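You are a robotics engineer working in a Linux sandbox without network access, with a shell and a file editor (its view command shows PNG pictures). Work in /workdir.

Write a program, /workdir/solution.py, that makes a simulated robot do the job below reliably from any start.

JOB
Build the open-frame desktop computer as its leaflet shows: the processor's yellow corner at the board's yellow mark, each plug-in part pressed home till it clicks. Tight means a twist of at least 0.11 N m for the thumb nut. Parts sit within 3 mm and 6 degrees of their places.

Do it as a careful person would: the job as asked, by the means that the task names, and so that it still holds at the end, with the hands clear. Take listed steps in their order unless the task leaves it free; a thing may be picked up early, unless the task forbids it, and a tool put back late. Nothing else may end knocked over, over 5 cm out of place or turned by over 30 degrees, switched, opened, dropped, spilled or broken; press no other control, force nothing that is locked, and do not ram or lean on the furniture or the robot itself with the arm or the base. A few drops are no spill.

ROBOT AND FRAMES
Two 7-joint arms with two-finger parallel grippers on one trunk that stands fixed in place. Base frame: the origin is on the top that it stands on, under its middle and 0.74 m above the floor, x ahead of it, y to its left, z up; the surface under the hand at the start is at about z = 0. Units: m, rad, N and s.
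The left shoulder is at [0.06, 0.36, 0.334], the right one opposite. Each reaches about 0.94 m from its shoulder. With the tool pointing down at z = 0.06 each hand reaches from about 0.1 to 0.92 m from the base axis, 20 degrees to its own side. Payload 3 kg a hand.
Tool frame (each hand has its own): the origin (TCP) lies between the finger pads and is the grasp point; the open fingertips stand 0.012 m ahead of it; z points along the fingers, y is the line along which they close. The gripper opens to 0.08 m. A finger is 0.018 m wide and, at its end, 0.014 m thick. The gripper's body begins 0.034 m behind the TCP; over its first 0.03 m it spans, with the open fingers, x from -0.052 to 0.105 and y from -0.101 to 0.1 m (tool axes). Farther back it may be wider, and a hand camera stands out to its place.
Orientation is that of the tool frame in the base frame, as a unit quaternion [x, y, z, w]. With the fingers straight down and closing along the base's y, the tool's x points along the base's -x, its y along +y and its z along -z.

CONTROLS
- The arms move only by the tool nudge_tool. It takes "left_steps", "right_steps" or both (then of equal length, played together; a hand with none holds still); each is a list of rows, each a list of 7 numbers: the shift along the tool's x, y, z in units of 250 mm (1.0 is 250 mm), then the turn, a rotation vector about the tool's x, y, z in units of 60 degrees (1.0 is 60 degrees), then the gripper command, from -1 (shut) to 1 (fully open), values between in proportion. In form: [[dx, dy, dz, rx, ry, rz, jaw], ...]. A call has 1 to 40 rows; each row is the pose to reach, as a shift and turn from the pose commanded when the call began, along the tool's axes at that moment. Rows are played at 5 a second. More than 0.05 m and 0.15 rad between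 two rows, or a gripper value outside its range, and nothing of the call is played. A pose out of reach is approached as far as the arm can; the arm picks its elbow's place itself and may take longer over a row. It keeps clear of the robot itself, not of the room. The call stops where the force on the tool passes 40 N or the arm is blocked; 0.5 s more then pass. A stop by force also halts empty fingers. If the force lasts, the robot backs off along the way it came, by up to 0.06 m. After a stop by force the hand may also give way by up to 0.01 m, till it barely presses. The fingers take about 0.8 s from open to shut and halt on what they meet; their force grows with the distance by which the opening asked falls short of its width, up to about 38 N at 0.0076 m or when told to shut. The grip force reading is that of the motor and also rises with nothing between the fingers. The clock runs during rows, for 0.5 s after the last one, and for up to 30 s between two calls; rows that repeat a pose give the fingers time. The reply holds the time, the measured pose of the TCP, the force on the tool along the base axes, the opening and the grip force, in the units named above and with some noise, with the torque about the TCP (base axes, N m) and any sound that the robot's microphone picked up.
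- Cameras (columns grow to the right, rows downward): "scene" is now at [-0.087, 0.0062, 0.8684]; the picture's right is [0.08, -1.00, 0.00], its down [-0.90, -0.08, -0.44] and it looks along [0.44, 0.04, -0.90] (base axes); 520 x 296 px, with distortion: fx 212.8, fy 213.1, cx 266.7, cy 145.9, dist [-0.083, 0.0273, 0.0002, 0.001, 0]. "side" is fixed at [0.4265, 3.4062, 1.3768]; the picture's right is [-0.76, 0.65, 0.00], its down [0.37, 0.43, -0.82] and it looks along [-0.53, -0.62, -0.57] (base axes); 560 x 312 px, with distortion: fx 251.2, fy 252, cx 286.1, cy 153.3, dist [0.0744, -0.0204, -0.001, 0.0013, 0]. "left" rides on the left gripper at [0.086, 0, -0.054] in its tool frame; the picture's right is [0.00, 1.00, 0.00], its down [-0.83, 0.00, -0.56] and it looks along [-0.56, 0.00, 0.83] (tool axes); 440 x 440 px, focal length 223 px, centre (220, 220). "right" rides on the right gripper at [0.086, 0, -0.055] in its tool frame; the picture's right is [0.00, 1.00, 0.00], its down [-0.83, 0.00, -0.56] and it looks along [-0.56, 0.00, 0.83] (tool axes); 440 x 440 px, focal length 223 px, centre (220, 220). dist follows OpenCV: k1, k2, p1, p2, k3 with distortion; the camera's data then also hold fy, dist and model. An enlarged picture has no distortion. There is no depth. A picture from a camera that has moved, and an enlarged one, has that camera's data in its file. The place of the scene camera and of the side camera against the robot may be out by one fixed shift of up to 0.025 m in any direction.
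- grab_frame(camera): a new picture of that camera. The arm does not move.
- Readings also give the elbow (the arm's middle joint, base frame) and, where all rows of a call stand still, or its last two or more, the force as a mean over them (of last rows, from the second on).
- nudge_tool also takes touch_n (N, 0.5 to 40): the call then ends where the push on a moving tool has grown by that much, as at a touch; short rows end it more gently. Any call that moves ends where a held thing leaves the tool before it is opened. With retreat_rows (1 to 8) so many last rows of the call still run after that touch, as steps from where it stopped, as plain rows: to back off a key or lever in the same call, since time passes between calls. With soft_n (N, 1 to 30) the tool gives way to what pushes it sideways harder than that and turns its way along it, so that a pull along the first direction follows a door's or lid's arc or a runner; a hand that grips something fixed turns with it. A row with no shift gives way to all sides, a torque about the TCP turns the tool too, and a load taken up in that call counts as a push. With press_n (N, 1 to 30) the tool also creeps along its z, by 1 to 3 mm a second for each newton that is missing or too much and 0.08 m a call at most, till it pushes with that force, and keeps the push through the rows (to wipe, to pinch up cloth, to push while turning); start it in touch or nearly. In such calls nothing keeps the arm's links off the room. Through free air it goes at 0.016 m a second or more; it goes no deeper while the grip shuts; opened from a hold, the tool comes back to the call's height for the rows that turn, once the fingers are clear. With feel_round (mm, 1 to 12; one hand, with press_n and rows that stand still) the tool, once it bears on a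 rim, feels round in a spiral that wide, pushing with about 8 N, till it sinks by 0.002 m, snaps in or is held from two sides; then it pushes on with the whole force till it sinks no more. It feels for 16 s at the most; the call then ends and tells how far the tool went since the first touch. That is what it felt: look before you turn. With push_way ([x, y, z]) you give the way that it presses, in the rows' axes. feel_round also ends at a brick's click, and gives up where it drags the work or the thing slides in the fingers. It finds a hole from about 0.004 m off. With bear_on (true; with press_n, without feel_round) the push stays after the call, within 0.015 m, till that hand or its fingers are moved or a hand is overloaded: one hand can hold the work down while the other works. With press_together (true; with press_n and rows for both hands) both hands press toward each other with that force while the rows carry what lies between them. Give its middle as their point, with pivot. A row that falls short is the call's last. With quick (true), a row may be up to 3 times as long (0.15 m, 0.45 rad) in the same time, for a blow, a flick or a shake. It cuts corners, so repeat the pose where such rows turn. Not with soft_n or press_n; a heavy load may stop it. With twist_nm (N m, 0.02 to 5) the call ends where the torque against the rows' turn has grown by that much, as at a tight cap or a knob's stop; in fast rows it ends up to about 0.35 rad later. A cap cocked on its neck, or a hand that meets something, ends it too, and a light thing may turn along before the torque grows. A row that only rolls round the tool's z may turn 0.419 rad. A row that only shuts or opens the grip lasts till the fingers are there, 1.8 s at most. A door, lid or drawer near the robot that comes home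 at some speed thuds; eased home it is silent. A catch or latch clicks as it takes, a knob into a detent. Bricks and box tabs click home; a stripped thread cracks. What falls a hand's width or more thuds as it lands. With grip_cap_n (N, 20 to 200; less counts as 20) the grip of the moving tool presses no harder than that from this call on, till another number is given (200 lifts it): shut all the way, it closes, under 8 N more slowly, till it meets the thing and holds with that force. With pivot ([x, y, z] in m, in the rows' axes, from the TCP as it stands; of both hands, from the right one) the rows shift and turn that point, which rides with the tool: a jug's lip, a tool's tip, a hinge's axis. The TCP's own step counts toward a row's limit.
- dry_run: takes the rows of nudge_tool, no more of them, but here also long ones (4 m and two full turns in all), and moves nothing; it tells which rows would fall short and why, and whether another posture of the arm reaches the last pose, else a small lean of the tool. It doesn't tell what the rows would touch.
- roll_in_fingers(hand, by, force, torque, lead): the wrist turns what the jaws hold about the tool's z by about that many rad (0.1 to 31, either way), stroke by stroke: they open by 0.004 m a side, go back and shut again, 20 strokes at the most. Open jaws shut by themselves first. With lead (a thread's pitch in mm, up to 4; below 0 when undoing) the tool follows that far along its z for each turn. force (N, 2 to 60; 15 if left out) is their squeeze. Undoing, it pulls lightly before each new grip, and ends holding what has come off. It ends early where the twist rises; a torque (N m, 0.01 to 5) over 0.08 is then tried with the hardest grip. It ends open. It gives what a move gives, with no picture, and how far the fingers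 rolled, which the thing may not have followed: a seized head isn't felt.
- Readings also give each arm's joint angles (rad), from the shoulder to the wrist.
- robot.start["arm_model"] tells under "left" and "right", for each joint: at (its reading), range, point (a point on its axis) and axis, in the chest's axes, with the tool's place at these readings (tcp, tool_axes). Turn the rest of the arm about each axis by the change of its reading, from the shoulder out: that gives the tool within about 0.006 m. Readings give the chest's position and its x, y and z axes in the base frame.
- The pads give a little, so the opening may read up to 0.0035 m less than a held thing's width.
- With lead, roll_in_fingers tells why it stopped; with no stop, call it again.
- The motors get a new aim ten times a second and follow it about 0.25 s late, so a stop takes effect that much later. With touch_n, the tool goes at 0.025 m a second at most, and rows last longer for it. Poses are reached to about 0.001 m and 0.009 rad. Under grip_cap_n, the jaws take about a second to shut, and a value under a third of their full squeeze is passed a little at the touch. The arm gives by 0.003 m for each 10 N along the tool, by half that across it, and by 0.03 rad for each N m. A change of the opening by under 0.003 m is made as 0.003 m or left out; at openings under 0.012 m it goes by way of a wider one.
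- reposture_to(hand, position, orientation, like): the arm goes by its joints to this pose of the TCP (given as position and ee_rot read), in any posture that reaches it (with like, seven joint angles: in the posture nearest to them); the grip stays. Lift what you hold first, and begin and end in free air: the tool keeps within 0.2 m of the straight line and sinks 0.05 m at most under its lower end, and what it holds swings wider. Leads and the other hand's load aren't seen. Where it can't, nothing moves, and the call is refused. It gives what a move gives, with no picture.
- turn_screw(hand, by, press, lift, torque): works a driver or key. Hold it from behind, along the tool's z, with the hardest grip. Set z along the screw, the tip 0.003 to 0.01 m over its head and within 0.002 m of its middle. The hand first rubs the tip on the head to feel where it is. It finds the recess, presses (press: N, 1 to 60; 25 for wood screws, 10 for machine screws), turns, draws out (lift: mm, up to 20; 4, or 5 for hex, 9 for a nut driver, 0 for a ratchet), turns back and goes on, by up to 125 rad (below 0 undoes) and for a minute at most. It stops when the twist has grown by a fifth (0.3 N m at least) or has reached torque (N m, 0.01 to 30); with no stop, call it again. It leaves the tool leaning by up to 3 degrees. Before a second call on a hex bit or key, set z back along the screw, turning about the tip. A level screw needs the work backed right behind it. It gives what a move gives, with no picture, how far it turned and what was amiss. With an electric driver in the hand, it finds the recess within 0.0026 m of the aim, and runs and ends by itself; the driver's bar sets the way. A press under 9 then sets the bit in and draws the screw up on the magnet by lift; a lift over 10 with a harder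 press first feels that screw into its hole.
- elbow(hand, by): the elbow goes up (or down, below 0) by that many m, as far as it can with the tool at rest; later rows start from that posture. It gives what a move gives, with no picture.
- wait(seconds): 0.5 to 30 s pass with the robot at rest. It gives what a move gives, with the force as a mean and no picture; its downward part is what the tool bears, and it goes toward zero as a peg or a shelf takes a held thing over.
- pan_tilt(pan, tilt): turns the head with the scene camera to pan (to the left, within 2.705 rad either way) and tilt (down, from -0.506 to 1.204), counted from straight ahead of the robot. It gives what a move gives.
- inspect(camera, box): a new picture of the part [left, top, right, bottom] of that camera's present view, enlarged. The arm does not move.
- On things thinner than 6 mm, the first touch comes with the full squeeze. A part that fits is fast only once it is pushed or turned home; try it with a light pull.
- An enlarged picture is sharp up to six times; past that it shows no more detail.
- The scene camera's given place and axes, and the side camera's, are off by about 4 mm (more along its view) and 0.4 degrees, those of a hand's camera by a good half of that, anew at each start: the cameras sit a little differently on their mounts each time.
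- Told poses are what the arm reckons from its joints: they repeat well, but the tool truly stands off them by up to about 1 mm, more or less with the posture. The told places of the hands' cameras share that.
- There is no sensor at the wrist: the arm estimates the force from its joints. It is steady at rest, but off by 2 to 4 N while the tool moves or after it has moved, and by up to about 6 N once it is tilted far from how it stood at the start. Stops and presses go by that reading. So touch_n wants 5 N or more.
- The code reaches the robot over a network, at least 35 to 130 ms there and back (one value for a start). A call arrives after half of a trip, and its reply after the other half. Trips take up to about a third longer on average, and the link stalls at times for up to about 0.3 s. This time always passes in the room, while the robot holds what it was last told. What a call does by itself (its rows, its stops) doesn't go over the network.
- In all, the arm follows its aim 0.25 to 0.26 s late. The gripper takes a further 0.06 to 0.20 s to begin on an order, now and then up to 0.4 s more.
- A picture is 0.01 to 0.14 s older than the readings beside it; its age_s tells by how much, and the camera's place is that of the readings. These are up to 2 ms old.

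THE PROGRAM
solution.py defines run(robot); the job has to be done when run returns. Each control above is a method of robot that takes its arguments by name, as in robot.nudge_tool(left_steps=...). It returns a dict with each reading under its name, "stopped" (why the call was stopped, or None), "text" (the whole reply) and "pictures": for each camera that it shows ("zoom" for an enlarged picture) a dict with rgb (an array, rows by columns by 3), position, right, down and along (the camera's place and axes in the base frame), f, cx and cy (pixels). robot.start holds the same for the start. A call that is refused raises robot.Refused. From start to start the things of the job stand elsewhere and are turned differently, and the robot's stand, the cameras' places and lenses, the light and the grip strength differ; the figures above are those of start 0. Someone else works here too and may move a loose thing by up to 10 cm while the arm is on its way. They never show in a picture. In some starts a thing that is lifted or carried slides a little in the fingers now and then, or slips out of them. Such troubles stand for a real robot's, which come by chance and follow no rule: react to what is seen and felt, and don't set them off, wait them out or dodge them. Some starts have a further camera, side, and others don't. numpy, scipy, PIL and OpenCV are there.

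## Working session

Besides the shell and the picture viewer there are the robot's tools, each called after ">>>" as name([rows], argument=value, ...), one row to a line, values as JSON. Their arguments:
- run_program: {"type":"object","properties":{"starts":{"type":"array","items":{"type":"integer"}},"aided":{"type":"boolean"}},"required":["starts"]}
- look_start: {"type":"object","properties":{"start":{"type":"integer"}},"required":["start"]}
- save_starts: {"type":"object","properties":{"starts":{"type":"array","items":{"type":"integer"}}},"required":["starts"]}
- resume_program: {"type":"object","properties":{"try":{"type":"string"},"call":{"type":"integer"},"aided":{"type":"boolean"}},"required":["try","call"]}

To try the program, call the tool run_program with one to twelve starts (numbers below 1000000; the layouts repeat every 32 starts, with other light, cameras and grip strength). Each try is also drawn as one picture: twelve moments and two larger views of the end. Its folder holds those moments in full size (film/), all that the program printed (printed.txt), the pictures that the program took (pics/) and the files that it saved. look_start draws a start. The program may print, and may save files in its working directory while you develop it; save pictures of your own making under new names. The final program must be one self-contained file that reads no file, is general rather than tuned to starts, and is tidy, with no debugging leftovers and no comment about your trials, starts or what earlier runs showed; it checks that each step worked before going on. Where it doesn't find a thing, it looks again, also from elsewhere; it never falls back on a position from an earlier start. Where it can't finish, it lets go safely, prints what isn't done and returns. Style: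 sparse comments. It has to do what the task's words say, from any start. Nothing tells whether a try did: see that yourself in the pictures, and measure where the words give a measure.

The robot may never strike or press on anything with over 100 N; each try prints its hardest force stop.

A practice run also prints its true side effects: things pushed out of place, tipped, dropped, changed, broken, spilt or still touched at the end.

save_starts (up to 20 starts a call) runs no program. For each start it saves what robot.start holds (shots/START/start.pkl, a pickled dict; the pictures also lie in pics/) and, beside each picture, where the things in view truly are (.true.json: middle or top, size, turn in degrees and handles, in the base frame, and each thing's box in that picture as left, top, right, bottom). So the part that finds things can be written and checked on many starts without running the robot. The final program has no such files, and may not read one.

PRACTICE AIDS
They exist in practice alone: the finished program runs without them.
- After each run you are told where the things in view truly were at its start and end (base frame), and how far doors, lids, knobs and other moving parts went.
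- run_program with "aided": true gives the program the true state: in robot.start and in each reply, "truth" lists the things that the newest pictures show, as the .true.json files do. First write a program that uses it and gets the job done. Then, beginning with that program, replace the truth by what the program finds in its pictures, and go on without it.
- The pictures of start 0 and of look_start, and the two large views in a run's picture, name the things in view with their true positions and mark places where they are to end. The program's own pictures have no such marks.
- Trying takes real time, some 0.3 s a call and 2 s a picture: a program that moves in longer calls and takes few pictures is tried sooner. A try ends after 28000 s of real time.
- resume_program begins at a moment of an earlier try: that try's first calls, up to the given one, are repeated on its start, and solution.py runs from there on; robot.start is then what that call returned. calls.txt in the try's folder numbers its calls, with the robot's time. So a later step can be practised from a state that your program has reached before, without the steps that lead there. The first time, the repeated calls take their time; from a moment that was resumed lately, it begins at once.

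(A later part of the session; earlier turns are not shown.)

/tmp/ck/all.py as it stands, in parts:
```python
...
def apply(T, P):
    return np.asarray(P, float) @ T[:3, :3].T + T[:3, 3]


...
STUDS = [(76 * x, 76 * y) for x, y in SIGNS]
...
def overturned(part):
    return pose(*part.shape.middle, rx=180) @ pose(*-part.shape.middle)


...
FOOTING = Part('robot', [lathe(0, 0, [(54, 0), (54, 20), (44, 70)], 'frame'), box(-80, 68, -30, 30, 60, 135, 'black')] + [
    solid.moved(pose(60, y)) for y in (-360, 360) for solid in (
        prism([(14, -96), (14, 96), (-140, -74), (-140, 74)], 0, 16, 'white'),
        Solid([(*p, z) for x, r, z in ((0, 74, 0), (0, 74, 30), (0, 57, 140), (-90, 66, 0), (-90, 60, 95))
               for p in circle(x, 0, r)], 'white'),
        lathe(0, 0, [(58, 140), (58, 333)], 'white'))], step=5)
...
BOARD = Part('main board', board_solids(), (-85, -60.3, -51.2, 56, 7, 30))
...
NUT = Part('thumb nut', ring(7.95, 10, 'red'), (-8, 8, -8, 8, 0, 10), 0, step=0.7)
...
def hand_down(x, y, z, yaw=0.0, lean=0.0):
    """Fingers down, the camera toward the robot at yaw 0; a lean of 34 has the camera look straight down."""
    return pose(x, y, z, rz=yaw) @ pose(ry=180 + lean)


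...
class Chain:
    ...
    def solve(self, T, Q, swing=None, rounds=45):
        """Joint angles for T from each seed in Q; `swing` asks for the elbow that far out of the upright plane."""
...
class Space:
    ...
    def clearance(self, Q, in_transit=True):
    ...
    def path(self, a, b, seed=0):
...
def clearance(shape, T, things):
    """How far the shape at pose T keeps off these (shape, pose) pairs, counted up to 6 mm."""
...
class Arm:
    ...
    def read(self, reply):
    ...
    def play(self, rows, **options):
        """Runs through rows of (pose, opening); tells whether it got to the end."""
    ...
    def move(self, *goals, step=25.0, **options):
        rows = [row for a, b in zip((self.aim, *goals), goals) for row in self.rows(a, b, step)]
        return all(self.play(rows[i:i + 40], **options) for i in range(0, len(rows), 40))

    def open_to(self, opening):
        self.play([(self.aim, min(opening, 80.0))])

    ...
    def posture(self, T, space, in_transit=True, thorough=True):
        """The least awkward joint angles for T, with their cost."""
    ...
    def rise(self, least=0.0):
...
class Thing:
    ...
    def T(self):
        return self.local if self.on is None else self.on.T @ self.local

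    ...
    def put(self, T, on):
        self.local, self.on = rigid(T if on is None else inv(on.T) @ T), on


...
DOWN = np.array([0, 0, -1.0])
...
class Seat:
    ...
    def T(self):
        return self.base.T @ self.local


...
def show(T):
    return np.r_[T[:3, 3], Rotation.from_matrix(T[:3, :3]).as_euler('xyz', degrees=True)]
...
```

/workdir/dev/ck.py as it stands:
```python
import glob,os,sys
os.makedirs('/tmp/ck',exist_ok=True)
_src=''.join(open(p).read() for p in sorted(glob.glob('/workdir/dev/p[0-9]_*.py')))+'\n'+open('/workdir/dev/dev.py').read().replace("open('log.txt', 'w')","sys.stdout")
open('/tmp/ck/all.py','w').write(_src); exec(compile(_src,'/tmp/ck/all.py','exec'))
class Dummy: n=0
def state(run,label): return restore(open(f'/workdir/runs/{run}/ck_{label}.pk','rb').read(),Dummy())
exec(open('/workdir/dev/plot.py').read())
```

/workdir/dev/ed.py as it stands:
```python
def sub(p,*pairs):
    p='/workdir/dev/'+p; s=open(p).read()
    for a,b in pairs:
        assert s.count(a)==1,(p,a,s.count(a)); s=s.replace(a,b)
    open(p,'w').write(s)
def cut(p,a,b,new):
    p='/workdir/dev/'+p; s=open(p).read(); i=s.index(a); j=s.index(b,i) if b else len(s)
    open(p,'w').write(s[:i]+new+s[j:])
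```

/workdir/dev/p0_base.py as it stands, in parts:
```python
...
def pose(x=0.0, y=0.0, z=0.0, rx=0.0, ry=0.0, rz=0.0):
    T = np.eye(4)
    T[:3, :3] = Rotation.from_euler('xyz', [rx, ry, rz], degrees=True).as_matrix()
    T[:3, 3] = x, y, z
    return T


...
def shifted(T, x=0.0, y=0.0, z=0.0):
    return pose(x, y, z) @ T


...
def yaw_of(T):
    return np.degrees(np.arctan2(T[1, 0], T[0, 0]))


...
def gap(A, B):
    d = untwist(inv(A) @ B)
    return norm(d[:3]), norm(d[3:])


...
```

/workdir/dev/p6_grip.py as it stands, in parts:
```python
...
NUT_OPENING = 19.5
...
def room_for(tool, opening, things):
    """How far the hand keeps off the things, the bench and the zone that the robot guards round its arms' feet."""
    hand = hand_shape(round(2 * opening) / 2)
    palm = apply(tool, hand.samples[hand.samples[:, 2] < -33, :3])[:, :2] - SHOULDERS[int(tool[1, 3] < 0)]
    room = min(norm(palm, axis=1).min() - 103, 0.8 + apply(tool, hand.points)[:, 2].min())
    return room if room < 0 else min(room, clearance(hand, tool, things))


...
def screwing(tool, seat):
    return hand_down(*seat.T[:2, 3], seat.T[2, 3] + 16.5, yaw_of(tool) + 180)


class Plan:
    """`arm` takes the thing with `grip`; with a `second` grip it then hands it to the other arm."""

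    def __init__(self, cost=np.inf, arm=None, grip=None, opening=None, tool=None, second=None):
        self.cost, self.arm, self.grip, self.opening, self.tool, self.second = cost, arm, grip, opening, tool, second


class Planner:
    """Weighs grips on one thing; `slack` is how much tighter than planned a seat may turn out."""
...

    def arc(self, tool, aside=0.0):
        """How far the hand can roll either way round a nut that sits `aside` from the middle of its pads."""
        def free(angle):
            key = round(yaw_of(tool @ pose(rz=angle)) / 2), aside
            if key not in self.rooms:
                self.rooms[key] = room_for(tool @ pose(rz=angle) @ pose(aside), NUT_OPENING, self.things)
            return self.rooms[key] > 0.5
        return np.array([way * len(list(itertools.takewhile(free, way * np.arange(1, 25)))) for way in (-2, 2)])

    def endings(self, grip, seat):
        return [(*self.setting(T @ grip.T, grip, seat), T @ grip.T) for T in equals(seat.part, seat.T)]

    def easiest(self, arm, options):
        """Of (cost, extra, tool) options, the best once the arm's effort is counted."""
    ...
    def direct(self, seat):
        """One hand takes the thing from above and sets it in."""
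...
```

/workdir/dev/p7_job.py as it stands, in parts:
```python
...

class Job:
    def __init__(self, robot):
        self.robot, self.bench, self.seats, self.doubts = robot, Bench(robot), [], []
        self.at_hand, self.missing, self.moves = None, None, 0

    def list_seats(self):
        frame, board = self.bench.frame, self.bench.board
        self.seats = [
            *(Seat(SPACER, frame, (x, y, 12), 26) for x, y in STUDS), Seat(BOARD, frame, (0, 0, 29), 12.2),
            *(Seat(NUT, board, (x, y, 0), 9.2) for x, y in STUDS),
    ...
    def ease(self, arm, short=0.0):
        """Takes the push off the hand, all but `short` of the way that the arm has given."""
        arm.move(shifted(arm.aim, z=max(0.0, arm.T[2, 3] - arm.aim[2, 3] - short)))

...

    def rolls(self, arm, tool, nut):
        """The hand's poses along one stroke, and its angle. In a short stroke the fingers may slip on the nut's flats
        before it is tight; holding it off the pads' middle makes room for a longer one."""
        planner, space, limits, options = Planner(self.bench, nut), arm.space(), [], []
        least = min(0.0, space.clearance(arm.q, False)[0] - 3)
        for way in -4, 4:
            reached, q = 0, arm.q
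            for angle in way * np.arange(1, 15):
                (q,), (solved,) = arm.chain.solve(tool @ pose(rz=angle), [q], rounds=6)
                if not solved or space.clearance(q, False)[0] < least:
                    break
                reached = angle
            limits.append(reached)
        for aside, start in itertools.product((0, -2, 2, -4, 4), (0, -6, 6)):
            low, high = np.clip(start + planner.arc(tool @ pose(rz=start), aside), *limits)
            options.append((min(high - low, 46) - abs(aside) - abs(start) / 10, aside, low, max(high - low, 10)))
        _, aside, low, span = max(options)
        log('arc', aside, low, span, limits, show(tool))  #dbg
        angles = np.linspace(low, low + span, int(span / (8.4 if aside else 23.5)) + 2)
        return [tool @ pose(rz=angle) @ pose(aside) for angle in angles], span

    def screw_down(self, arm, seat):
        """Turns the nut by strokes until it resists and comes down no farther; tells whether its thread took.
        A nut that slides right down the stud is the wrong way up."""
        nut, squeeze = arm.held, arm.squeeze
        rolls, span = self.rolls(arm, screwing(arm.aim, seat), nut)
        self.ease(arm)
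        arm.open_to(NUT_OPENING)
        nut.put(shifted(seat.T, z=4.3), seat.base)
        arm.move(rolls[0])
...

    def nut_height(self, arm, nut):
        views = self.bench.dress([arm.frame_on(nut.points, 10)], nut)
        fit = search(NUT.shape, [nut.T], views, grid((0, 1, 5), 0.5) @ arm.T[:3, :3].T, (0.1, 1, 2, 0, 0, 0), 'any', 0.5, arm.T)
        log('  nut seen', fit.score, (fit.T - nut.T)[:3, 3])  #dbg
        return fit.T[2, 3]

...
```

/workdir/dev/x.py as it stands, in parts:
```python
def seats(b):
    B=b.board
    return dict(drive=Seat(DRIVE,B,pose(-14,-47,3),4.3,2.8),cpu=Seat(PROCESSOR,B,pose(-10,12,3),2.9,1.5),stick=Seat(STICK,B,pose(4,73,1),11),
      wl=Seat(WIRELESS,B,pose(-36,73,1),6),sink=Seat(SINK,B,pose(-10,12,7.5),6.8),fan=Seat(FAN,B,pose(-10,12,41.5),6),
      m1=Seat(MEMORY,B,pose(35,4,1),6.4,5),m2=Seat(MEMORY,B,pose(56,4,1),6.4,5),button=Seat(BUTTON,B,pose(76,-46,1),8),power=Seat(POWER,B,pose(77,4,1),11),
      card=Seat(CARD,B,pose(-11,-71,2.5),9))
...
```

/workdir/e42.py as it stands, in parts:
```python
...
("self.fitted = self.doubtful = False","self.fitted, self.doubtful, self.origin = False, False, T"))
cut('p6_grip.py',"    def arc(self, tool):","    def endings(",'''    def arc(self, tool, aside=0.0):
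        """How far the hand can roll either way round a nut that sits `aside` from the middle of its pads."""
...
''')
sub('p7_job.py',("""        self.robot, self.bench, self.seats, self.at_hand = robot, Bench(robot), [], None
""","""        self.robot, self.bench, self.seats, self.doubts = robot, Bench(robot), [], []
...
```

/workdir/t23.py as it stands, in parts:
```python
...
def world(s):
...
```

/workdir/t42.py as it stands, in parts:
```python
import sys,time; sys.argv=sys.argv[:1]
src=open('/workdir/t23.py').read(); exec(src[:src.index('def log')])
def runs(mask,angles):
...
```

```bash
cd /workdir && cat > e_a.py <<'EOF'
import sys; sys.path.insert(0,'dev')
from ed import *
sub('p6_grip.py',
('''    def arc(self, tool, aside=0.0):
        """How far the hand can roll either way round a nut that sits `aside` from the middle of its pads."""
        def free(angle):
            key = round(yaw_of(tool @ pose(rz=angle)) / 2), aside
            if key not in self.rooms:
                self.rooms[key] = room_for(tool @ pose(rz=angle) @ pose(aside), NUT_OPENING, self.things)
''','''    def arc(self, tool, hold=(0, 0)):
        """How far the hand can roll either way round a nut."""
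        def free(angle):
            key = round(yaw_of(tool @ pose(rz=angle)) / 2), hold
            if key not in self.rooms:
                self.rooms[key] = room_for(tool @ pose(rz=angle) @ nut_hold(*hold), NUT_OPENING, self.things)
'''),
('''class Plan:
''','''def nut_hold(aside, lean):
    """Leans the hand about its fingertips and sets the pads' middle aside from the nut's."""
    return pose(aside, 0, 12, ry=lean) @ pose(z=-12)


class Plan:
'''))
cut('p7_job.py','    def rolls(self','    def screw_down','''    def rolls(self, arm, tool, nut):
        """The hand's poses along one stroke, and its angle. In a short stroke the fingers may slip on the nut's flats
        before it is tight; leaning the hand or holding the nut off the pads' middle makes room for a longer one."""
        planner, space, options = Planner(self.bench, nut), arm.space(), []
        least = min(0.0, space.clearance(arm.q, False)[0] - 3)

        def limit(way, lean):
            reached, q = 0, arm.q
            for angle in way * np.arange(15):
                (q,), (solved,) = arm.chain.solve(tool @ pose(rz=angle) @ nut_hold(0, lean), [q], rounds=8)
                if not solved or space.clearance(q, False)[0] < least:
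                    break
                reached = angle
            return reached

        for lean in 0, -12, 12, -20:
            limits = limit(-4, lean), limit(4, lean)
            for aside, start in itertools.product((0, -2, 2, -4, 4, -5, 5), (0, -6, 6)):
                low, high = np.clip(start + planner.arc(tool @ pose(rz=start), (aside, lean)), *limits)
                worth = min(high - low, 54) - 1.5 * abs(aside) - abs(lean) / 3 - abs(start) / 10
                options.append((worth, (aside, lean), low, max(high - low, 10)))
            if max(options)[0] > 50 - 2 * (lean != 0):
                break
        _, hold, low, span = max(options)
        log('arc', hold, low, span, limits, show(tool))  #dbg
        angles = np.linspace(low, low + span, int(span / (8.4 if any(hold) else 23.5)) + 2)
        return [tool @ pose(rz=angle) @ nut_hold(*hold) for angle in angles], span

''')
EOF
python3 e_a.py
cat > t43.py <<'EOF'
import sys,time; args=[int(a) for a in sys.argv[1:]]; sys.argv=sys.argv[:1]
src=open('/workdir/t23.py').read(); exec(src[:src.index('def log')])
LAST=[]
def log(*a): LAST.append(a)
def test(s):
    job=world(s); b=job.bench; out=[]; t0=time.time()
    for seat in job.seats[:9]:
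        th=min([t for t in b.things if t.part is seat.part and not t.fitted],key=lambda t:gap(t.T,seat.T)[0])
        if seat.part is NUT:
            pl=Planner(b,th); p=pl.direct(seat)
            arm=p.arm
            if arm is None: out.append('none')
            else:
                c,_,tool=pl.easiest(arm,pl.endings(p.grip,seat)); q0=arm.q; arm.other.q=arm.other.posture(arm.other.home,arm.other.space(hands=False))[1]
                arm.q=arm.posture(tool,arm.space(),False)[1]; t1=time.time()
                job.rolls(arm,screwing(tool,seat),th); arm.q=q0; a=LAST[-1]
                out.append('%s %.0f (%d,%d) %s %d %s %.1fs|'%(arm.side[0],p.cost,*tool[:2,3],a[1],a[3],tuple(map(int,a[4])),time.time()-t1))
        th.put(seat.T,seat.base); th.fitted=True
        if seat.part is BOARD: th.put(th.T,None)
    return '%d %s'%(s,' '.join(out))
with multiprocessing.Pool(2) as P:
    for l in P.imap(test,args or range(16)): print(l,flush=True)
EOF
grep -n "^def pose" -A8 dev/p0_base.py; time python3 t43.py
```

```text
25:def pose(x=0.0, y=0.0, z=0.0, rx=0.0, ry=0.0, rz=0.0):
26-    T = np.eye(4)
27-    T[:3, :3] = Rotation.from_euler('xyz', [rx, ry, rz], degrees=True).as_matrix()
28-    T[:3, 3] = x, y, z
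29-    return T
30-
31-
32-def twist(v):
33-    T = np.eye(4)
0 r 6 (288,157) (5, 0) 50 (-56, 16) 4.5s| l 6 (440,154) (2, 0) 62 (-56, 56) 2.2s| l 5 (285,5) (0, 0) 60 (-56, 56) 3.9s| l 4 (437,2) (0, 0) 92 (-56, 56) 3.5s|
1 r 7 (274,12) (5, -12) 54 (-56, 32) 5.7s| r 6 (426,17) (2, 0) 62 (-56, 56) 1.6s| r 5 (279,-139) (0, 0) 60 (-56, 56) 3.9s| l 4 (431,-134) (0, 0) 92 (-56, 56) 3.3s|
2 l 7 (341,-133) (-5, 12) 54 (-56, 56) 4.3s| l 8 (192,-122) (2, 0) 62 (-56, 56) 2.4s| r 5 (352,18) (0, 0) 60 (-56, 56) 3.7s| l 4 (200,29) (0, 0) 92 (-56, 56) 7.2s|
3 l 8 (218,121) (-5, 0) 50 (0, 0) 6.4s| l 6 (369,129) (2, 0) 58 (-56, 56) 2.9s| none l 4 (377,-21) (0, 0) 92 (-56, 56) 4.6s|
4 r 7 (273,29) (5, -12) 54 (-56, 28) 4.7s| l 6 (425,30) (2, 0) 62 (-56, 56) 2.8s| l 5 (273,-122) (0, 0) 60 (-56, 56) 3.7s| l 4 (425,-121) (0, 0) 92 (-56, 56) 3.2s|
5 r 7 (291,107) (5, -12) 54 (-56, 20) 6.4s| l 6 (443,96) (2, 0) 62 (-56, 56) 1.9s| l 7 (278,-45) (0, 0) 60 (-56, 56) 2.1s| l 4 (432,-55) (0, 0) 92 (-56, 56) 3.1s|
6 r 7 (284,29) (5, -12) 54 (-56, 32) 4.6s| r 6 (436,32) (2, 0) 62 (-56, 56) 2.9s| r 6 (287,-122) (0, 0) 60 (-56, 56) 1.4s| l 4 (439,-119) (0, 0) 94 (-56, 56) 3.1s|
7 l 8 (222,-218) (-5, 12) 54 (-56, 56) 4.8s| l 6 (219,-66) (2, 0) 62 (-56, 56) 4.3s| l 5 (374,-215) (0, 0) 62 (-56, 56) 2.8s| l 4 (371,-63) (0, 0) 92 (-56, 56) 2.9s|
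8 r 7 (376,16) (-5, 12) 54 (-56, 56) 5.3s| r 6 (365,-135) (2, 0) 62 (-56, 56) 2.3s| r 5 (224,27) (0, 0) 52 (-56, 32) 2.2s| r 6 (216,-123) (0, 0) 74 (-28, 56) 7.3s|
9 r 7 (253,6) (5, -12) 54 (-56, 4) 7.2s| l 6 (405,11) (2, 0) 62 (-56, 56) 2.0s| r 5 (258,-145) (0, 0) 60 (-40, 56) 3.8s| l 4 (410,-140) (0, 0) 92 (-56, 56) 5.6s|
10 r 7 (267,113) (5, -12) 54 (-56, 24) 6.7s| l 6 (419,124) (2, 0) 62 (-56, 56) 2.9s| l 5 (278,-38) (0, 0) 60 (-56, 56) 1.9s| l 4 (430,-27) (0, 0) 92 (-56, 56) 2.8s|
11 l 7 (285,18) (5, -12) 54 (-36, 56) 5.0s| l 6 (437,23) (2, 0) 62 (-56, 56) 1.8s| r 5 (290,-133) (0, 0) 60 (-56, 56) 1.8s| l 4 (442,-128) (0, 0) 92 (-56, 56) 5.3s|
12 r 10 (148,62) (-2, 0) 20 (-56, 56) 5.8s| r 6 (300,65) (2, 0) 62 (-56, 56) 2.4s| r 6 (151,-89) (2, 0) 54 (-56, 56) 1.0s| l 4 (303,-86) (0, 0) 94 (-56, 56) 1.9s|
13 r 6 (244,68) (5, 0) 50 (0, 0) 4.8s| r 6 (396,65) (2, 0) 62 (-56, 56) 1.4s| l 5 (241,-83) (0, 0) 60 (-56, 56) 1.9s| l 4 (393,-86) (0, 0) 92 (-56, 56) 4.8s|
14 r 7 (275,106) (5, -12) 54 (-56, 20) 7.2s| l 6 (427,109) (2, 0) 62 (-56, 56) 2.9s| l 5 (278,-45) (0, 0) 60 (-56, 56) 1.5s| l 4 (430,-42) (0, 0) 94 (-56, 56) 3.6s|
15 r 7 (392,103) (-5, 12) 54 (-56, 56) 4.7s| r 6 (376,-47) (2, 0) 62 (-56, 56) 1.5s| r 5 (241,119) (0, 0) 60 (-56, 56) 5.4s| l 4 (225,-31) (0, 0) 92 (-56, 56) 0.9s|
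real	7m57.372s
user	14m59.984s
sys	0m45.330s
```

```bash
cd /workdir && cat > t44.py <<'EOF'
import sys,time; sys.argv=sys.argv[:1]
src=open('/workdir/t23.py').read(); exec(src[:src.index('def log')])
def runs(mask,angles):
    out=[];a=None
    for m,x in zip(list(mask)+[0],list(angles)+[angles[-1]+2]):
        if m and a is None: a=x
        if not m and a is not None: out.append((int(a),int(x-2))); a=None
    return out
job=world(12); b=job.bench
seat=job.seats[4]; print(show(seat.T))
P=apply(seat.T,(*STUDS[0],0)); print(P)
angles=np.arange(-180,180,2)
for name,things in (('board',[(BOARD.shape,seat.T)]),('foot',[(FOOTING.shape,pose())])):
  for lean in (0,-12,12,-20,20,-30,30):
    out=[]
    for aside in (-5,0,5):
        out.append((aside,runs([room_for(hand_down(*P[:2],P[2]+16.5,a)@nut_hold(aside,lean),19.5,things)>0.5 for a in angles],angles)))
    print(name,lean,out)
EOF
python3 t44.py; grep -n "def hand_down" -A4 dev/*.py | head; ls runs/036_start12/film | head -20
```

```text
[226. -12.  29.   0.   0. -89.]
[148.69  62.66  29.  ]
board 0 [(-5, [(124, 170)]), (0, [(-46, -26), (134, 154)]), (5, [(-56, -10)])]
board -12 [(-5, [(136, 164)]), (0, [(-50, -24), (148, 148)]), (5, [(-62, -10)])]
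board 12 [(-5, [(118, 170)]), (0, [(-32, -32), (130, 156)]), (5, [(-44, -16)])]
board -20 [(-5, [(146, 160)]), (0, [(-50, -24)]), (5, [(-66, -8)])]
board 20 [(-5, [(114, 172)]), (0, [(130, 156)]), (5, [(-34, -20)])]
board -30 [(-5, []), (0, [(-54, -20)]), (5, [(-70, -6)])]
board 30 [(-5, [(110, 174)]), (0, [(126, 160)]), (5, [])]
foot 0 [(-5, [(-180, -88), (-42, 8), (50, 98), (146, 178)]), (0, [(-180, -84), (-38, 8), (52, 96), (142, 178)]), (5, [(-180, -82), (-34, 8), (54, 92), (138, 178)])]
foot -12 [(-5, [(-180, -82), (-26, 6), (56, 84), (138, 178)]), (0, [(-180, -78), (-22, 6), (58, 82), (136, 178)]), (5, [(-180, -76), (-20, 6), (58, 78), (132, 178)])]
foot 12 [(-5, [(-180, -102), (-48, 104), (160, 178)]), (0, [(-180, -98), (-44, 10), (36, 102), (158, 178)]), (5, [(-180, -96), (-42, 10), (40, 98), (154, 178)])]
foot -20 [(-5, [(-180, -78), (-16, 6), (58, 72), (134, 178)]), (0, [(-180, -74), (-12, 6), (58, 68), (130, 178)]), (5, [(-180, -72), (-8, 4), (58, 64), (128, 178)])]
foot 20 [(-5, [(-180, -170), (-166, -150), (-144, -116), (-52, 108), (172, 178)]), (0, [(-180, -112), (-50, 106), (168, 178)]), (5, [(-180, -108), (-46, 102), (164, 178)])]
foot -30 [(-5, [(-180, -72), (0, 0), (128, 178)]), (0, [(-180, -70), (126, 178)]), (5, [(-180, -66), (124, 178)])]
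foot 30 [(-5, [(-56, 114)]), (0, [(-174, -172), (-54, 110)]), (5, [(-180, -170), (-162, -154), (-142, -132), (-52, 108)])]
dev/p3_arm.py:10:def hand_down(x, y, z, yaw=0.0, lean=0.0):
dev/p3_arm.py-11-    """Fingers down, the camera toward the robot at yaw 0; a lean of 34 has the camera look straight down."""
dev/p3_arm.py-12-    return pose(x, y, z, rz=yaw) @ pose(ry=180 + lean)
dev/p3_arm.py-13-
dev/p3_arm.py-14-
00_0s.png
01_83s.png
02_211s.png
03_413s.png
04_806s.png
05_1139s.png
06_1721s.png
07_2365s.png
08_3062s.png
09_3573s.png
10_4172s.png
11_4629s.png
```

```bash
cd /workdir && cat dev/m9.py && ls runs/037* | head && cut -c1-260 runs/037*/log.txt | tail -70
```

```text
def nut_truth(robot, arm, seat):
    ts=[t for t in robot.grab_frame(camera=arm.side).get('truth', []) if 'nut' in t['name']]
    t=min(ts,key=lambda t:norm(1000*np.array(t['centre'][:2])-seat.T[:2,3]))
    return t
def experiment(self, arm, seat):
    nut=arm.held; tool=screwing(arm.aim, seat); R=self.robot
    rolls, span = self.rolls(arm, tool, nut); self.ease(arm); arm.open_to(NUT_OPENING); nut.put(shifted(seat.T, z=4.3), seat.base); arm.move(rolls[0])
    for _ in range(int(200 / span) + 1):
        arm.move(rolls[0] @ pose(z=-0.5)); arm.open_to(0); arm.move(rolls[-1] @ pose(z=0.7)); arm.open_to(NUT_OPENING)
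    arm.move(rolls[0]); log(nut_truth(R,arm,seat))
    for k in range(20):
        self.strokes(arm,rolls,span,100); t=nut_truth(R,arm,seat); h=self.nut_height(arm,nut)-seat.T[2,3]; log('run',h,t['foot_top_z'],t['yaw'])
        if h<0.75: break
    if len(self.seats)==13:
        for sp,n in (12,26),(20,6),(30,5),(42,5),(58,4):
            short=[rolls[0]@pose(rz=a) for a in np.linspace(0,sp,int(sp/23.5)+2)]
            stroke=[(T, 0) for T in short + short[-1:]] + [(T, NUT_OPENING) for T in short[::-1] + short[:1]]
            out=[]
            for k in range(n):
                arm.play(stroke*(3 if sp<21 else 1)); out.append(nut_truth(R,arm,seat)['yaw'])
            log('SHORT',sp,np.array(out,float),nut_truth(R,arm,seat)['foot_top_z'])
    else:
        for k in range(13):
            arm.open_to(0); M=[];W=[]
            for a in range(6,61,6):
                arm.play([(rolls[0]@pose(rz=a),0)]*4); M.append(arm.moment[2]); W.append(arm.width)
            arm.open_to(NUT_OPENING); arm.move(rolls[0]); t=nut_truth(R,arm,seat)
            log('RAMP',t['yaw'],t['foot_top_z'],100*np.array(M),np.array(W))
    arm.move(shifted(arm.aim, z=35), step=8); arm.rise(); return True
Job.screw_down=experiment
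def run(robot):
    robot=Spy(robot)
    try:
        job=restore(STATE,robot); [a.read(robot.start) for a in job.bench.arms]
        for _ in range(2): job.fill(job.seats[0]); job.seats.pop(0)
    except Exception: log('EXC',traceback.format_exc()); print('EXC')
756_loc.pk
760_loc.pk
768_held.pk
772_base.pk
781_base.pk
783_held.pk
787_base.pk
789_stud.pk
791_held.pk
943_loc.pk
base 0.52 0.0,-0.0,-0.5 321.6,53.8,28.9,-101.6
regard thumb nut 0.79 0.0,-0.0,0.0,-0.0 0.79 0.0,-0.0,0.0,-0.0 
base 0.48 -0.0,-0.3,0.3 321.5,53.8,29.2,-101.4
stud 0.84 -0.3,0.7
regard thumb nut 0.72 -0.0,0.1,-0.1,-0.0 0.73 0.1,0.1,-0.2,-0.0 
rise 0.0 depth 8.0
#794 nudge_tool {'touch_n': 7} z 47.0 F -1.2,1.3,6.6 Mz 0.29 w 14.1 stopped in row 6 (left hand): TOUCH (on line)
lowered 0 0 -0.3,-0.1,4.3 3.9
arc 0 -40 60 [np.int64(-56), np.int64(56)] 231.6,-5.0,45.7,180.0,0.0,178.6
{'name': 'thumb nut', 'centre': [0.232, -0.005, 0.037], 'size': [0.016, 0.016, 0.01], 'yaw': 1.0, 'tilt': 0, 'foot_top_z': [0.032, 0.042]}
  nut seen 0.73 -0.2,0.3,-1.3
run 3.02 [0.032, 0.042] 121.0
  nut seen 0.74 -0.3,0.3,-1.8
run 2.47 [0.031, 0.041] -120.0
  nut seen 0.73 -0.3,0.4,-2.3
run 2.02 [0.031, 0.041] 0.0
  nut seen 0.76 -0.4,0.5,-2.4
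run 1.94 [0.03, 0.04] 120.0
  nut seen 0.74 -0.2,0.2,-3.0
run 1.25 [0.03, 0.04] -121.0
  nut seen 0.74 -0.2,0.3,-3.6
run 0.74 [0.029, 0.039] 1.0
#850 nudge_tool {} z 45.5 F -0.3,0.8,3.3 Mz 0.3 w 14.7 stopped in row 8 (left hand): the force on the tool passed its limit at 40 N (the readings are from after the stop); the commanded pose is now the measured one
#854 nudge_tool {} z 45.6 F 0.3,1.8,1.8 Mz 0.0 w 14.7 stopped in row 2 (left hand): the force on the tool passed its limit at 40 N (the readings are from after the stop); the commanded pose is now the measured one
SHORT 12 -41.0,-78.0,-111.0,-143.0,-176.0,173.0,138.0,138.0,100.0,67.0,34.0,0.0,-39.0,-75.0,-111.0,-132.0,-132.0,-133.0,-133.0,-133.0,-133.0,-133.0,-133.0,-133.0,-133.0,-133.0 [0.029, 0.039]
SHORT 20 -139.0,-139.0,-140.0,-140.0,-140.0,-140.0 [0.029, 0.039]
SHORT 30 -146.0,-147.0,-147.0,-147.0,-147.0 [0.029, 0.039]
SHORT 42 -153.0,-156.0,-156.0,-157.0,-157.0 [0.029, 0.039]
SHORT 58 -158.0,-159.0,-159.0,-160.0 [0.029, 0.039]
plan thumb nut 4.34 left grip 0.0,0.0,14.0,180.0,0.0,180.0 depth 8 open 32.0 390.5,462.8,14.0,180.0,0.0,-150.0 None
locate thumb nut 0.58 0.46 391.3,462.9,-1.6,-0.0,0.0,30.0 moved 0.8,0.1,-1.6,-0.0,0.0,-0.0
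locate thumb nut 0.65 0.47 391.0,462.4,0.9,0.0,-0.1,30.0 moved -0.3,-0.5,2.5,0.1,-0.1,0.0
room 3.67
width 14.4 for 16.0 N 33.8 0.2,0.0,-0.1
regard thumb nut 0.79 -0.0,0.1,0.0,-0.0 0.79 -0.1,0.1,0.1,-0.0 
base 0.59 0.4,0.6,-0.3 321.9,54.4,28.9,-101.4
regard thumb nut 0.61 -0.0,-0.0,-0.0,-0.0 0.61 0.0,-0.0,-0.0,-0.0 
base 0.47 -0.0,-0.0,-0.2 321.8,54.3,28.8,-101.4
stud 0.87 -0.4,0.2
regard thumb nut 0.76 -0.0,0.0,0.1,-0.0 0.77 -0.1,0.0,0.1,-0.0 
rise 0.0 depth 7.5
#971 nudge_tool {'touch_n': 7} z 48.1 F -0.3,1.2,-1.0 Mz 0.17 w 14.1 stopped in row 4 (left hand): TOUCH (on line)
lowered 0 0 -0.5,-0.0,5.2 -1.5
arc 0 -44 90 [np.int64(-56), np.int64(56)] 380.8,-35.0,45.2,180.0,0.0,108.6
{'name': 'thumb nut', 'centre': [0.38, -0.035, 0.037], 'size': [0.016, 0.016, 0.01], 'yaw': -5.0, 'tilt': 0, 'foot_top_z': [0.032, 0.042]}
  nut seen 0.77 0.0,0.1,-1.0
run 3.29 [0.032, 0.042] 84.0
  nut seen 0.78 0.1,0.1,-1.6
run 2.72 [0.031, 0.041] 174.0
  nut seen 0.76 0.0,0.1,-2.1
run 2.16 [0.031, 0.041] -96.0
  nut seen 0.75 0.1,0.2,-2.8
run 1.5 [0.03, 0.04] -6.0
  nut seen 0.74 0.1,0.3,-3.5
run 0.82 [0.03, 0.04] 83.0
  nut seen 0.76 0.1,0.1,-4.1
run 0.19 [0.029, 0.039] 173.0
RAMP 114.0 [0.029, 0.039] 11.0,22.0,4.0,0.0,0.0,1.0,13.0,15.0,15.0,25.0 13.8,13.8,13.8,13.8,13.8,13.8,13.8,13.8,13.8,13.8
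RAMP 55.0 [0.029, 0.039] 7.0,15.0,4.0,8.0,-2.0,-14.0,5.0,3.0,1.0,12.0 14.7,14.7,14.4,14.4,14.4,14.4,14.4,14.4,14.4,14.4
RAMP -6.0 [0.029, 0.039] 31.0,16.0,20.0,18.0,19.0,13.0,14.0,21.0,14.0,13.0 14.4,14.4,14.4,14.4,14.4,14.4,14.4,14.4,14.4,14.4
RAMP -66.0 [0.029, 0.039] 6.0,19.0,10.0,4.0,4.0,-2.0,2.0,13.0,20.0,23.0 13.8,13.8,13.8,13.8,13.8,13.8,13.8,13.8,13.8,13.8
RAMP -112.0 [0.029, 0.039] 15.0,8.0,12.0,11.0,15.0,-3.0,7.0,2.0,12.0,28.0 14.7,14.4,14.7,14.4,14.4,14.4,14.4,14.4,14.1,13.8
RAMP -140.0 [0.029, 0.039] -17.0,-8.0,-7.0,7.0,1.0,14.0,15.0,34.0,14.0,23.0 14.4,14.1,13.8,13.8,13.8,13.8,13.8,14.1,14.1,14.4
RAMP -143.0 [0.029, 0.039] 29.0,20.0,23.0,5.0,0.0,19.0,23.0,27.0,29.0,39.0 14.1,14.1,14.4,14.7,14.7,14.4,13.8,13.8,14.1,14.4
RAMP -145.0 [0.029, 0.039] 28.0,10.0,3.0,27.0,16.0,16.0,11.0,7.0,21.0,27.0 13.8,14.1,14.4,14.7,14.7,14.4,14.1,13.8,14.1,14.4
RAMP -145.0 [0.029, 0.039] 18.0,25.0,32.0,31.0,22.0,9.0,15.0,16.0,26.0,39.0 13.8,14.1,14.4,14.7,14.7,14.4,14.1,13.8,14.1,14.1
RAMP -146.0 [0.029, 0.039] 17.0,34.0,38.0,22.0,2.0,13.0,23.0,11.0,28.0,19.0 13.8,14.1,14.4,14.7,14.7,14.4,14.1,13.8,13.8,14.1
RAMP -147.0 [0.029, 0.039] 16.0,25.0,23.0,22.0,24.0,21.0,15.0,9.0,27.0,17.0 13.8,13.8,14.4,14.7,14.7,14.4,14.4,14.1,13.8,14.1
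RAMP -148.0 [0.029, 0.039] 13.0,21.0,13.0,30.0,31.0,12.0,7.0,10.0,36.0,38.0 13.8,14.1,14.4,14.4,14.7,14.7,14.4,14.1,13.8,14.1
RAMP -149.0 [0.029, 0.039] 2.0,21.0,22.0,24.0,16.0,10.0,11.0,-1.0,43.0,46.0 13.8,13.8,14.1,14.4,14.7,14.7,14.4,13.8,13.8,14.1
```

```bash
cd /workdir && cat > e_a.py <<'EOF'
import sys; sys.path.insert(0,'dev')
from ed import *
cut('p7_job.py','    def rolls(self','    def nut_height','''    def strokes_for(self, arm, tool, nut):
        """The longest stroke, and where that is short, also those that begin first and end last. In a short stroke the
        fingers may slip on the nut's flats before it is tight."""
        planner, space, options = Planner(self.bench, nut), arm.space(), []
        least = min(0.0, space.clearance(arm.q, False)[0] - 3)

        def limit(way, lean):
            reached, q = 0, arm.q
            for angle in way * np.arange(15):
                (q,), (solved,) = arm.chain.solve(tool @ pose(rz=angle) @ nut_hold(0, lean), [q], rounds=8)
                if not solved or space.clearance(q, False)[0] < least:
                    break
                reached = angle
            return reached

        for lean in 0, -12, 12, -20, 20:
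            limits = limit(-4, lean), limit(4, lean)
            for aside, start in itertools.product((0, -2, 2, -4, 4, -5, 5), (0, -6, 6)):
                low, high = np.clip(start + planner.arc(tool @ pose(rz=start), (aside, lean)), *limits)
                options += [Stroke(tool, (aside, lean), low, high)] * int(high - low >= 10)
            best = max(options, key=lambda stroke: stroke.worth, default=Stroke(tool, (0, 0), -5, 5))
            if best.worth > 48:
                break
        log('arc', [(s.hold, s.low, s.span) for s in [best] + ([min(options, key=lambda s: s.low - s.worth / 99), max(options, key=lambda s: s.high + s.worth / 99)] if options else [])], limits, show(tool))  #dbg
        if best.span > 40 or not options:
            return [best]
        return [best, min(options, key=lambda s: s.low - s.worth / 99), max(options, key=lambda s: s.high + s.worth / 99)]

    def screw_down(self, arm, seat):
        """Turns the nut by strokes until it resists and comes down no farther; tells whether its thread took.
        A nut that slides right down the stud is the wrong way up."""
        nut, squeeze = arm.held, arm.squeeze
        stroke, *others = self.strokes_for(arm, screwing(arm.aim, seat), nut)
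        self.ease(arm)
        arm.open_to(NUT_OPENING)
        nut.put(shifted(seat.T, z=4.3), seat.base)
        arm.move(stroke.poses[0])
        first, down, turned_by = self.nut_height(arm, nut), 0.0, 0.0
        if first < seat.T[2, 3] + 2:
            log('NUT UPSIDE DOWN', first - seat.T[2, 3])  #dbg
            nut.put(seat.T @ overturned(NUT), seat.base)
            turned_by = np.inf
        while down < 3.2 and turned_by < (3600 if down > 0.7 else 1200):
            if turned_by == 0 or down < 0.3 and turned_by > 400:
                for _ in range(int(200 / stroke.span) + 1):
                    stroke.turn(arm, 1.2)
            turned_by += stroke.repeat(arm, 150)
            down = first - self.nut_height(arm, nut)
            log('strokes', turned_by, down)  #dbg
        if down > 0.7 and not any(self.tighten(arm, nut, stroke, squeeze) for _ in range(4)):
            self.doubts.append('a thumb nut did not come tight')
        for other in 2 * others:
            arm.move(other.poses[0], step=2)
            other.turn(arm)
        log('nut end', first - self.nut_height(arm, nut), first - seat.T[2, 3], 'N', squeeze, 't', self.robot.t)  #dbg
        arm.move(shifted(arm.aim, z=35), step=8)
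        arm.rise()
        return down > 0.7

    def tighten(self, arm, nut, stroke, squeeze):
        """Turns until the nut resists, then on with the fingers slipping; tells whether it stood fast meanwhile."""
        stops = []
        while len(stops) * stroke.span < 700 and sum(stops[-5:]) < 3:
            stops.append(not stroke.turn(arm, twist_nm=0.007 * squeeze))
        before = self.nut_height(arm, nut)
        stroke.repeat(arm, 400)
        sunk = before - self.nut_height(arm, nut)
        log('tighten', ''.join('.X'[s] for s in stops), sunk)  #dbg
        return sum(stops[-5:]) >= 3 and sunk < 0.35

''')
sub('p7_job.py',('''class Job:
''','''class Stroke:
    """One turn of the hand round a nut, from the roll `low` to `high`."""

    def __init__(self, tool, hold, low, high):
        self.hold, self.low, self.high, self.span = hold, low, high, high - low
        self.worth = min(self.span, 54) - 1.5 * abs(hold[0]) - abs(hold[1]) / 3
        angles = np.linspace(low, high, int(self.span / (8.4 if any(hold) else 23.5)) + 2)
        self.poses = [tool @ pose(rz=angle) @ nut_hold(*hold) for angle in angles]

    def turn(self, arm, sink=0.0, **options):
        """Grips, turns while it sinks by `sink`, lets go and turns back; tells whether the turn got to its end."""
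        arm.move(shifted(self.poses[0], z=0.4 * sink))
        arm.open_to(0)
        heights = sink * np.linspace(0.4, -0.6, len(self.poses))
        arrived = arm.move(*[shifted(T, z=z) for T, z in zip(self.poses, heights)][1:], **options)
        arm.open_to(NUT_OPENING)
        arm.move(*(T for T in self.poses[-2::-1] if gap(T, self.poses[0])[1] <= gap(arm.aim, self.poses[0])[1]))
        return arrived

    def repeat(self, arm, angle):
        """Turns by at least that angle, and tells by how much."""
        rows = [(T, 0) for T in self.poses + self.poses[-1:]] + [(T, NUT_OPENING) for T in self.poses[::-1] + self.poses[:1]]
        count = 40 // len(rows)
        calls = int(np.ceil(angle / (count * self.span)))
        for _ in range(calls):
            if not arm.play(rows * count):
                arm.open_to(NUT_OPENING)
                arm.move(self.poses[0])
        return calls * count * self.span


class Job:
'''))
EOF
python3 e_a.py; cat dev/p0_base.py
```

```text
"""Builds the open-frame desktop computer. Lengths are in mm, angles in degrees unless named otherwise."""
import contextlib
import functools
import itertools

import cv2
import numpy as np
from scipy.ndimage import median_filter, percentile_filter
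from scipy.spatial import ConvexHull
from scipy.spatial.transform import Rotation

norm = np.linalg.norm


class Trouble(Exception):
    pass


class Lost(Exception):
    """The part at hand is not where it was thought to be."""


# ---------------------------------------------------------------- poses

def pose(x=0.0, y=0.0, z=0.0, rx=0.0, ry=0.0, rz=0.0):
    T = np.eye(4)
    T[:3, :3] = Rotation.from_euler('xyz', [rx, ry, rz], degrees=True).as_matrix()
    T[:3, 3] = x, y, z
    return T


def twist(v):
    T = np.eye(4)
    T[:3, :3] = Rotation.from_rotvec(v[3:], degrees=True).as_matrix()
    T[:3, 3] = v[:3]
    return T


def untwist(T):
    return np.r_[T[:3, 3], Rotation.from_matrix(T[:3, :3]).as_rotvec(degrees=True)]


def inv(T):
    S = np.eye(4)
    S[:3, :3] = T[:3, :3].T
    S[:3, 3] = -T[:3, :3].T @ T[:3, 3]
    return S


def rigid(T):
    return twist(untwist(T))


def apply(T, P):
    return np.asarray(P, float) @ T[:3, :3].T + T[:3, 3]


def shifted(T, x=0.0, y=0.0, z=0.0):
    return pose(x, y, z) @ T


def turned(T, about, **angles):
    return pose(*about, **angles) @ pose(*-np.asarray(about)) @ T


def yaw_of(T):
    return np.degrees(np.arctan2(T[1, 0], T[0, 0]))


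def tilt_of(T):
    return np.degrees(np.arccos(np.clip(T[2, 2], -1, 1)))


def wrap(angle, period=360.0):
    return (angle + period / 2) % period - period / 2


def unit(v):
    return v / np.maximum(norm(v, axis=-1, keepdims=True), 1e-9)


def gap(A, B):
    d = untwist(inv(A) @ B)
    return norm(d[:3]), norm(d[3:])


def near(A, B, shift, turn):
    return bool((np.array(gap(A, B)) < (shift, turn)).all())
```

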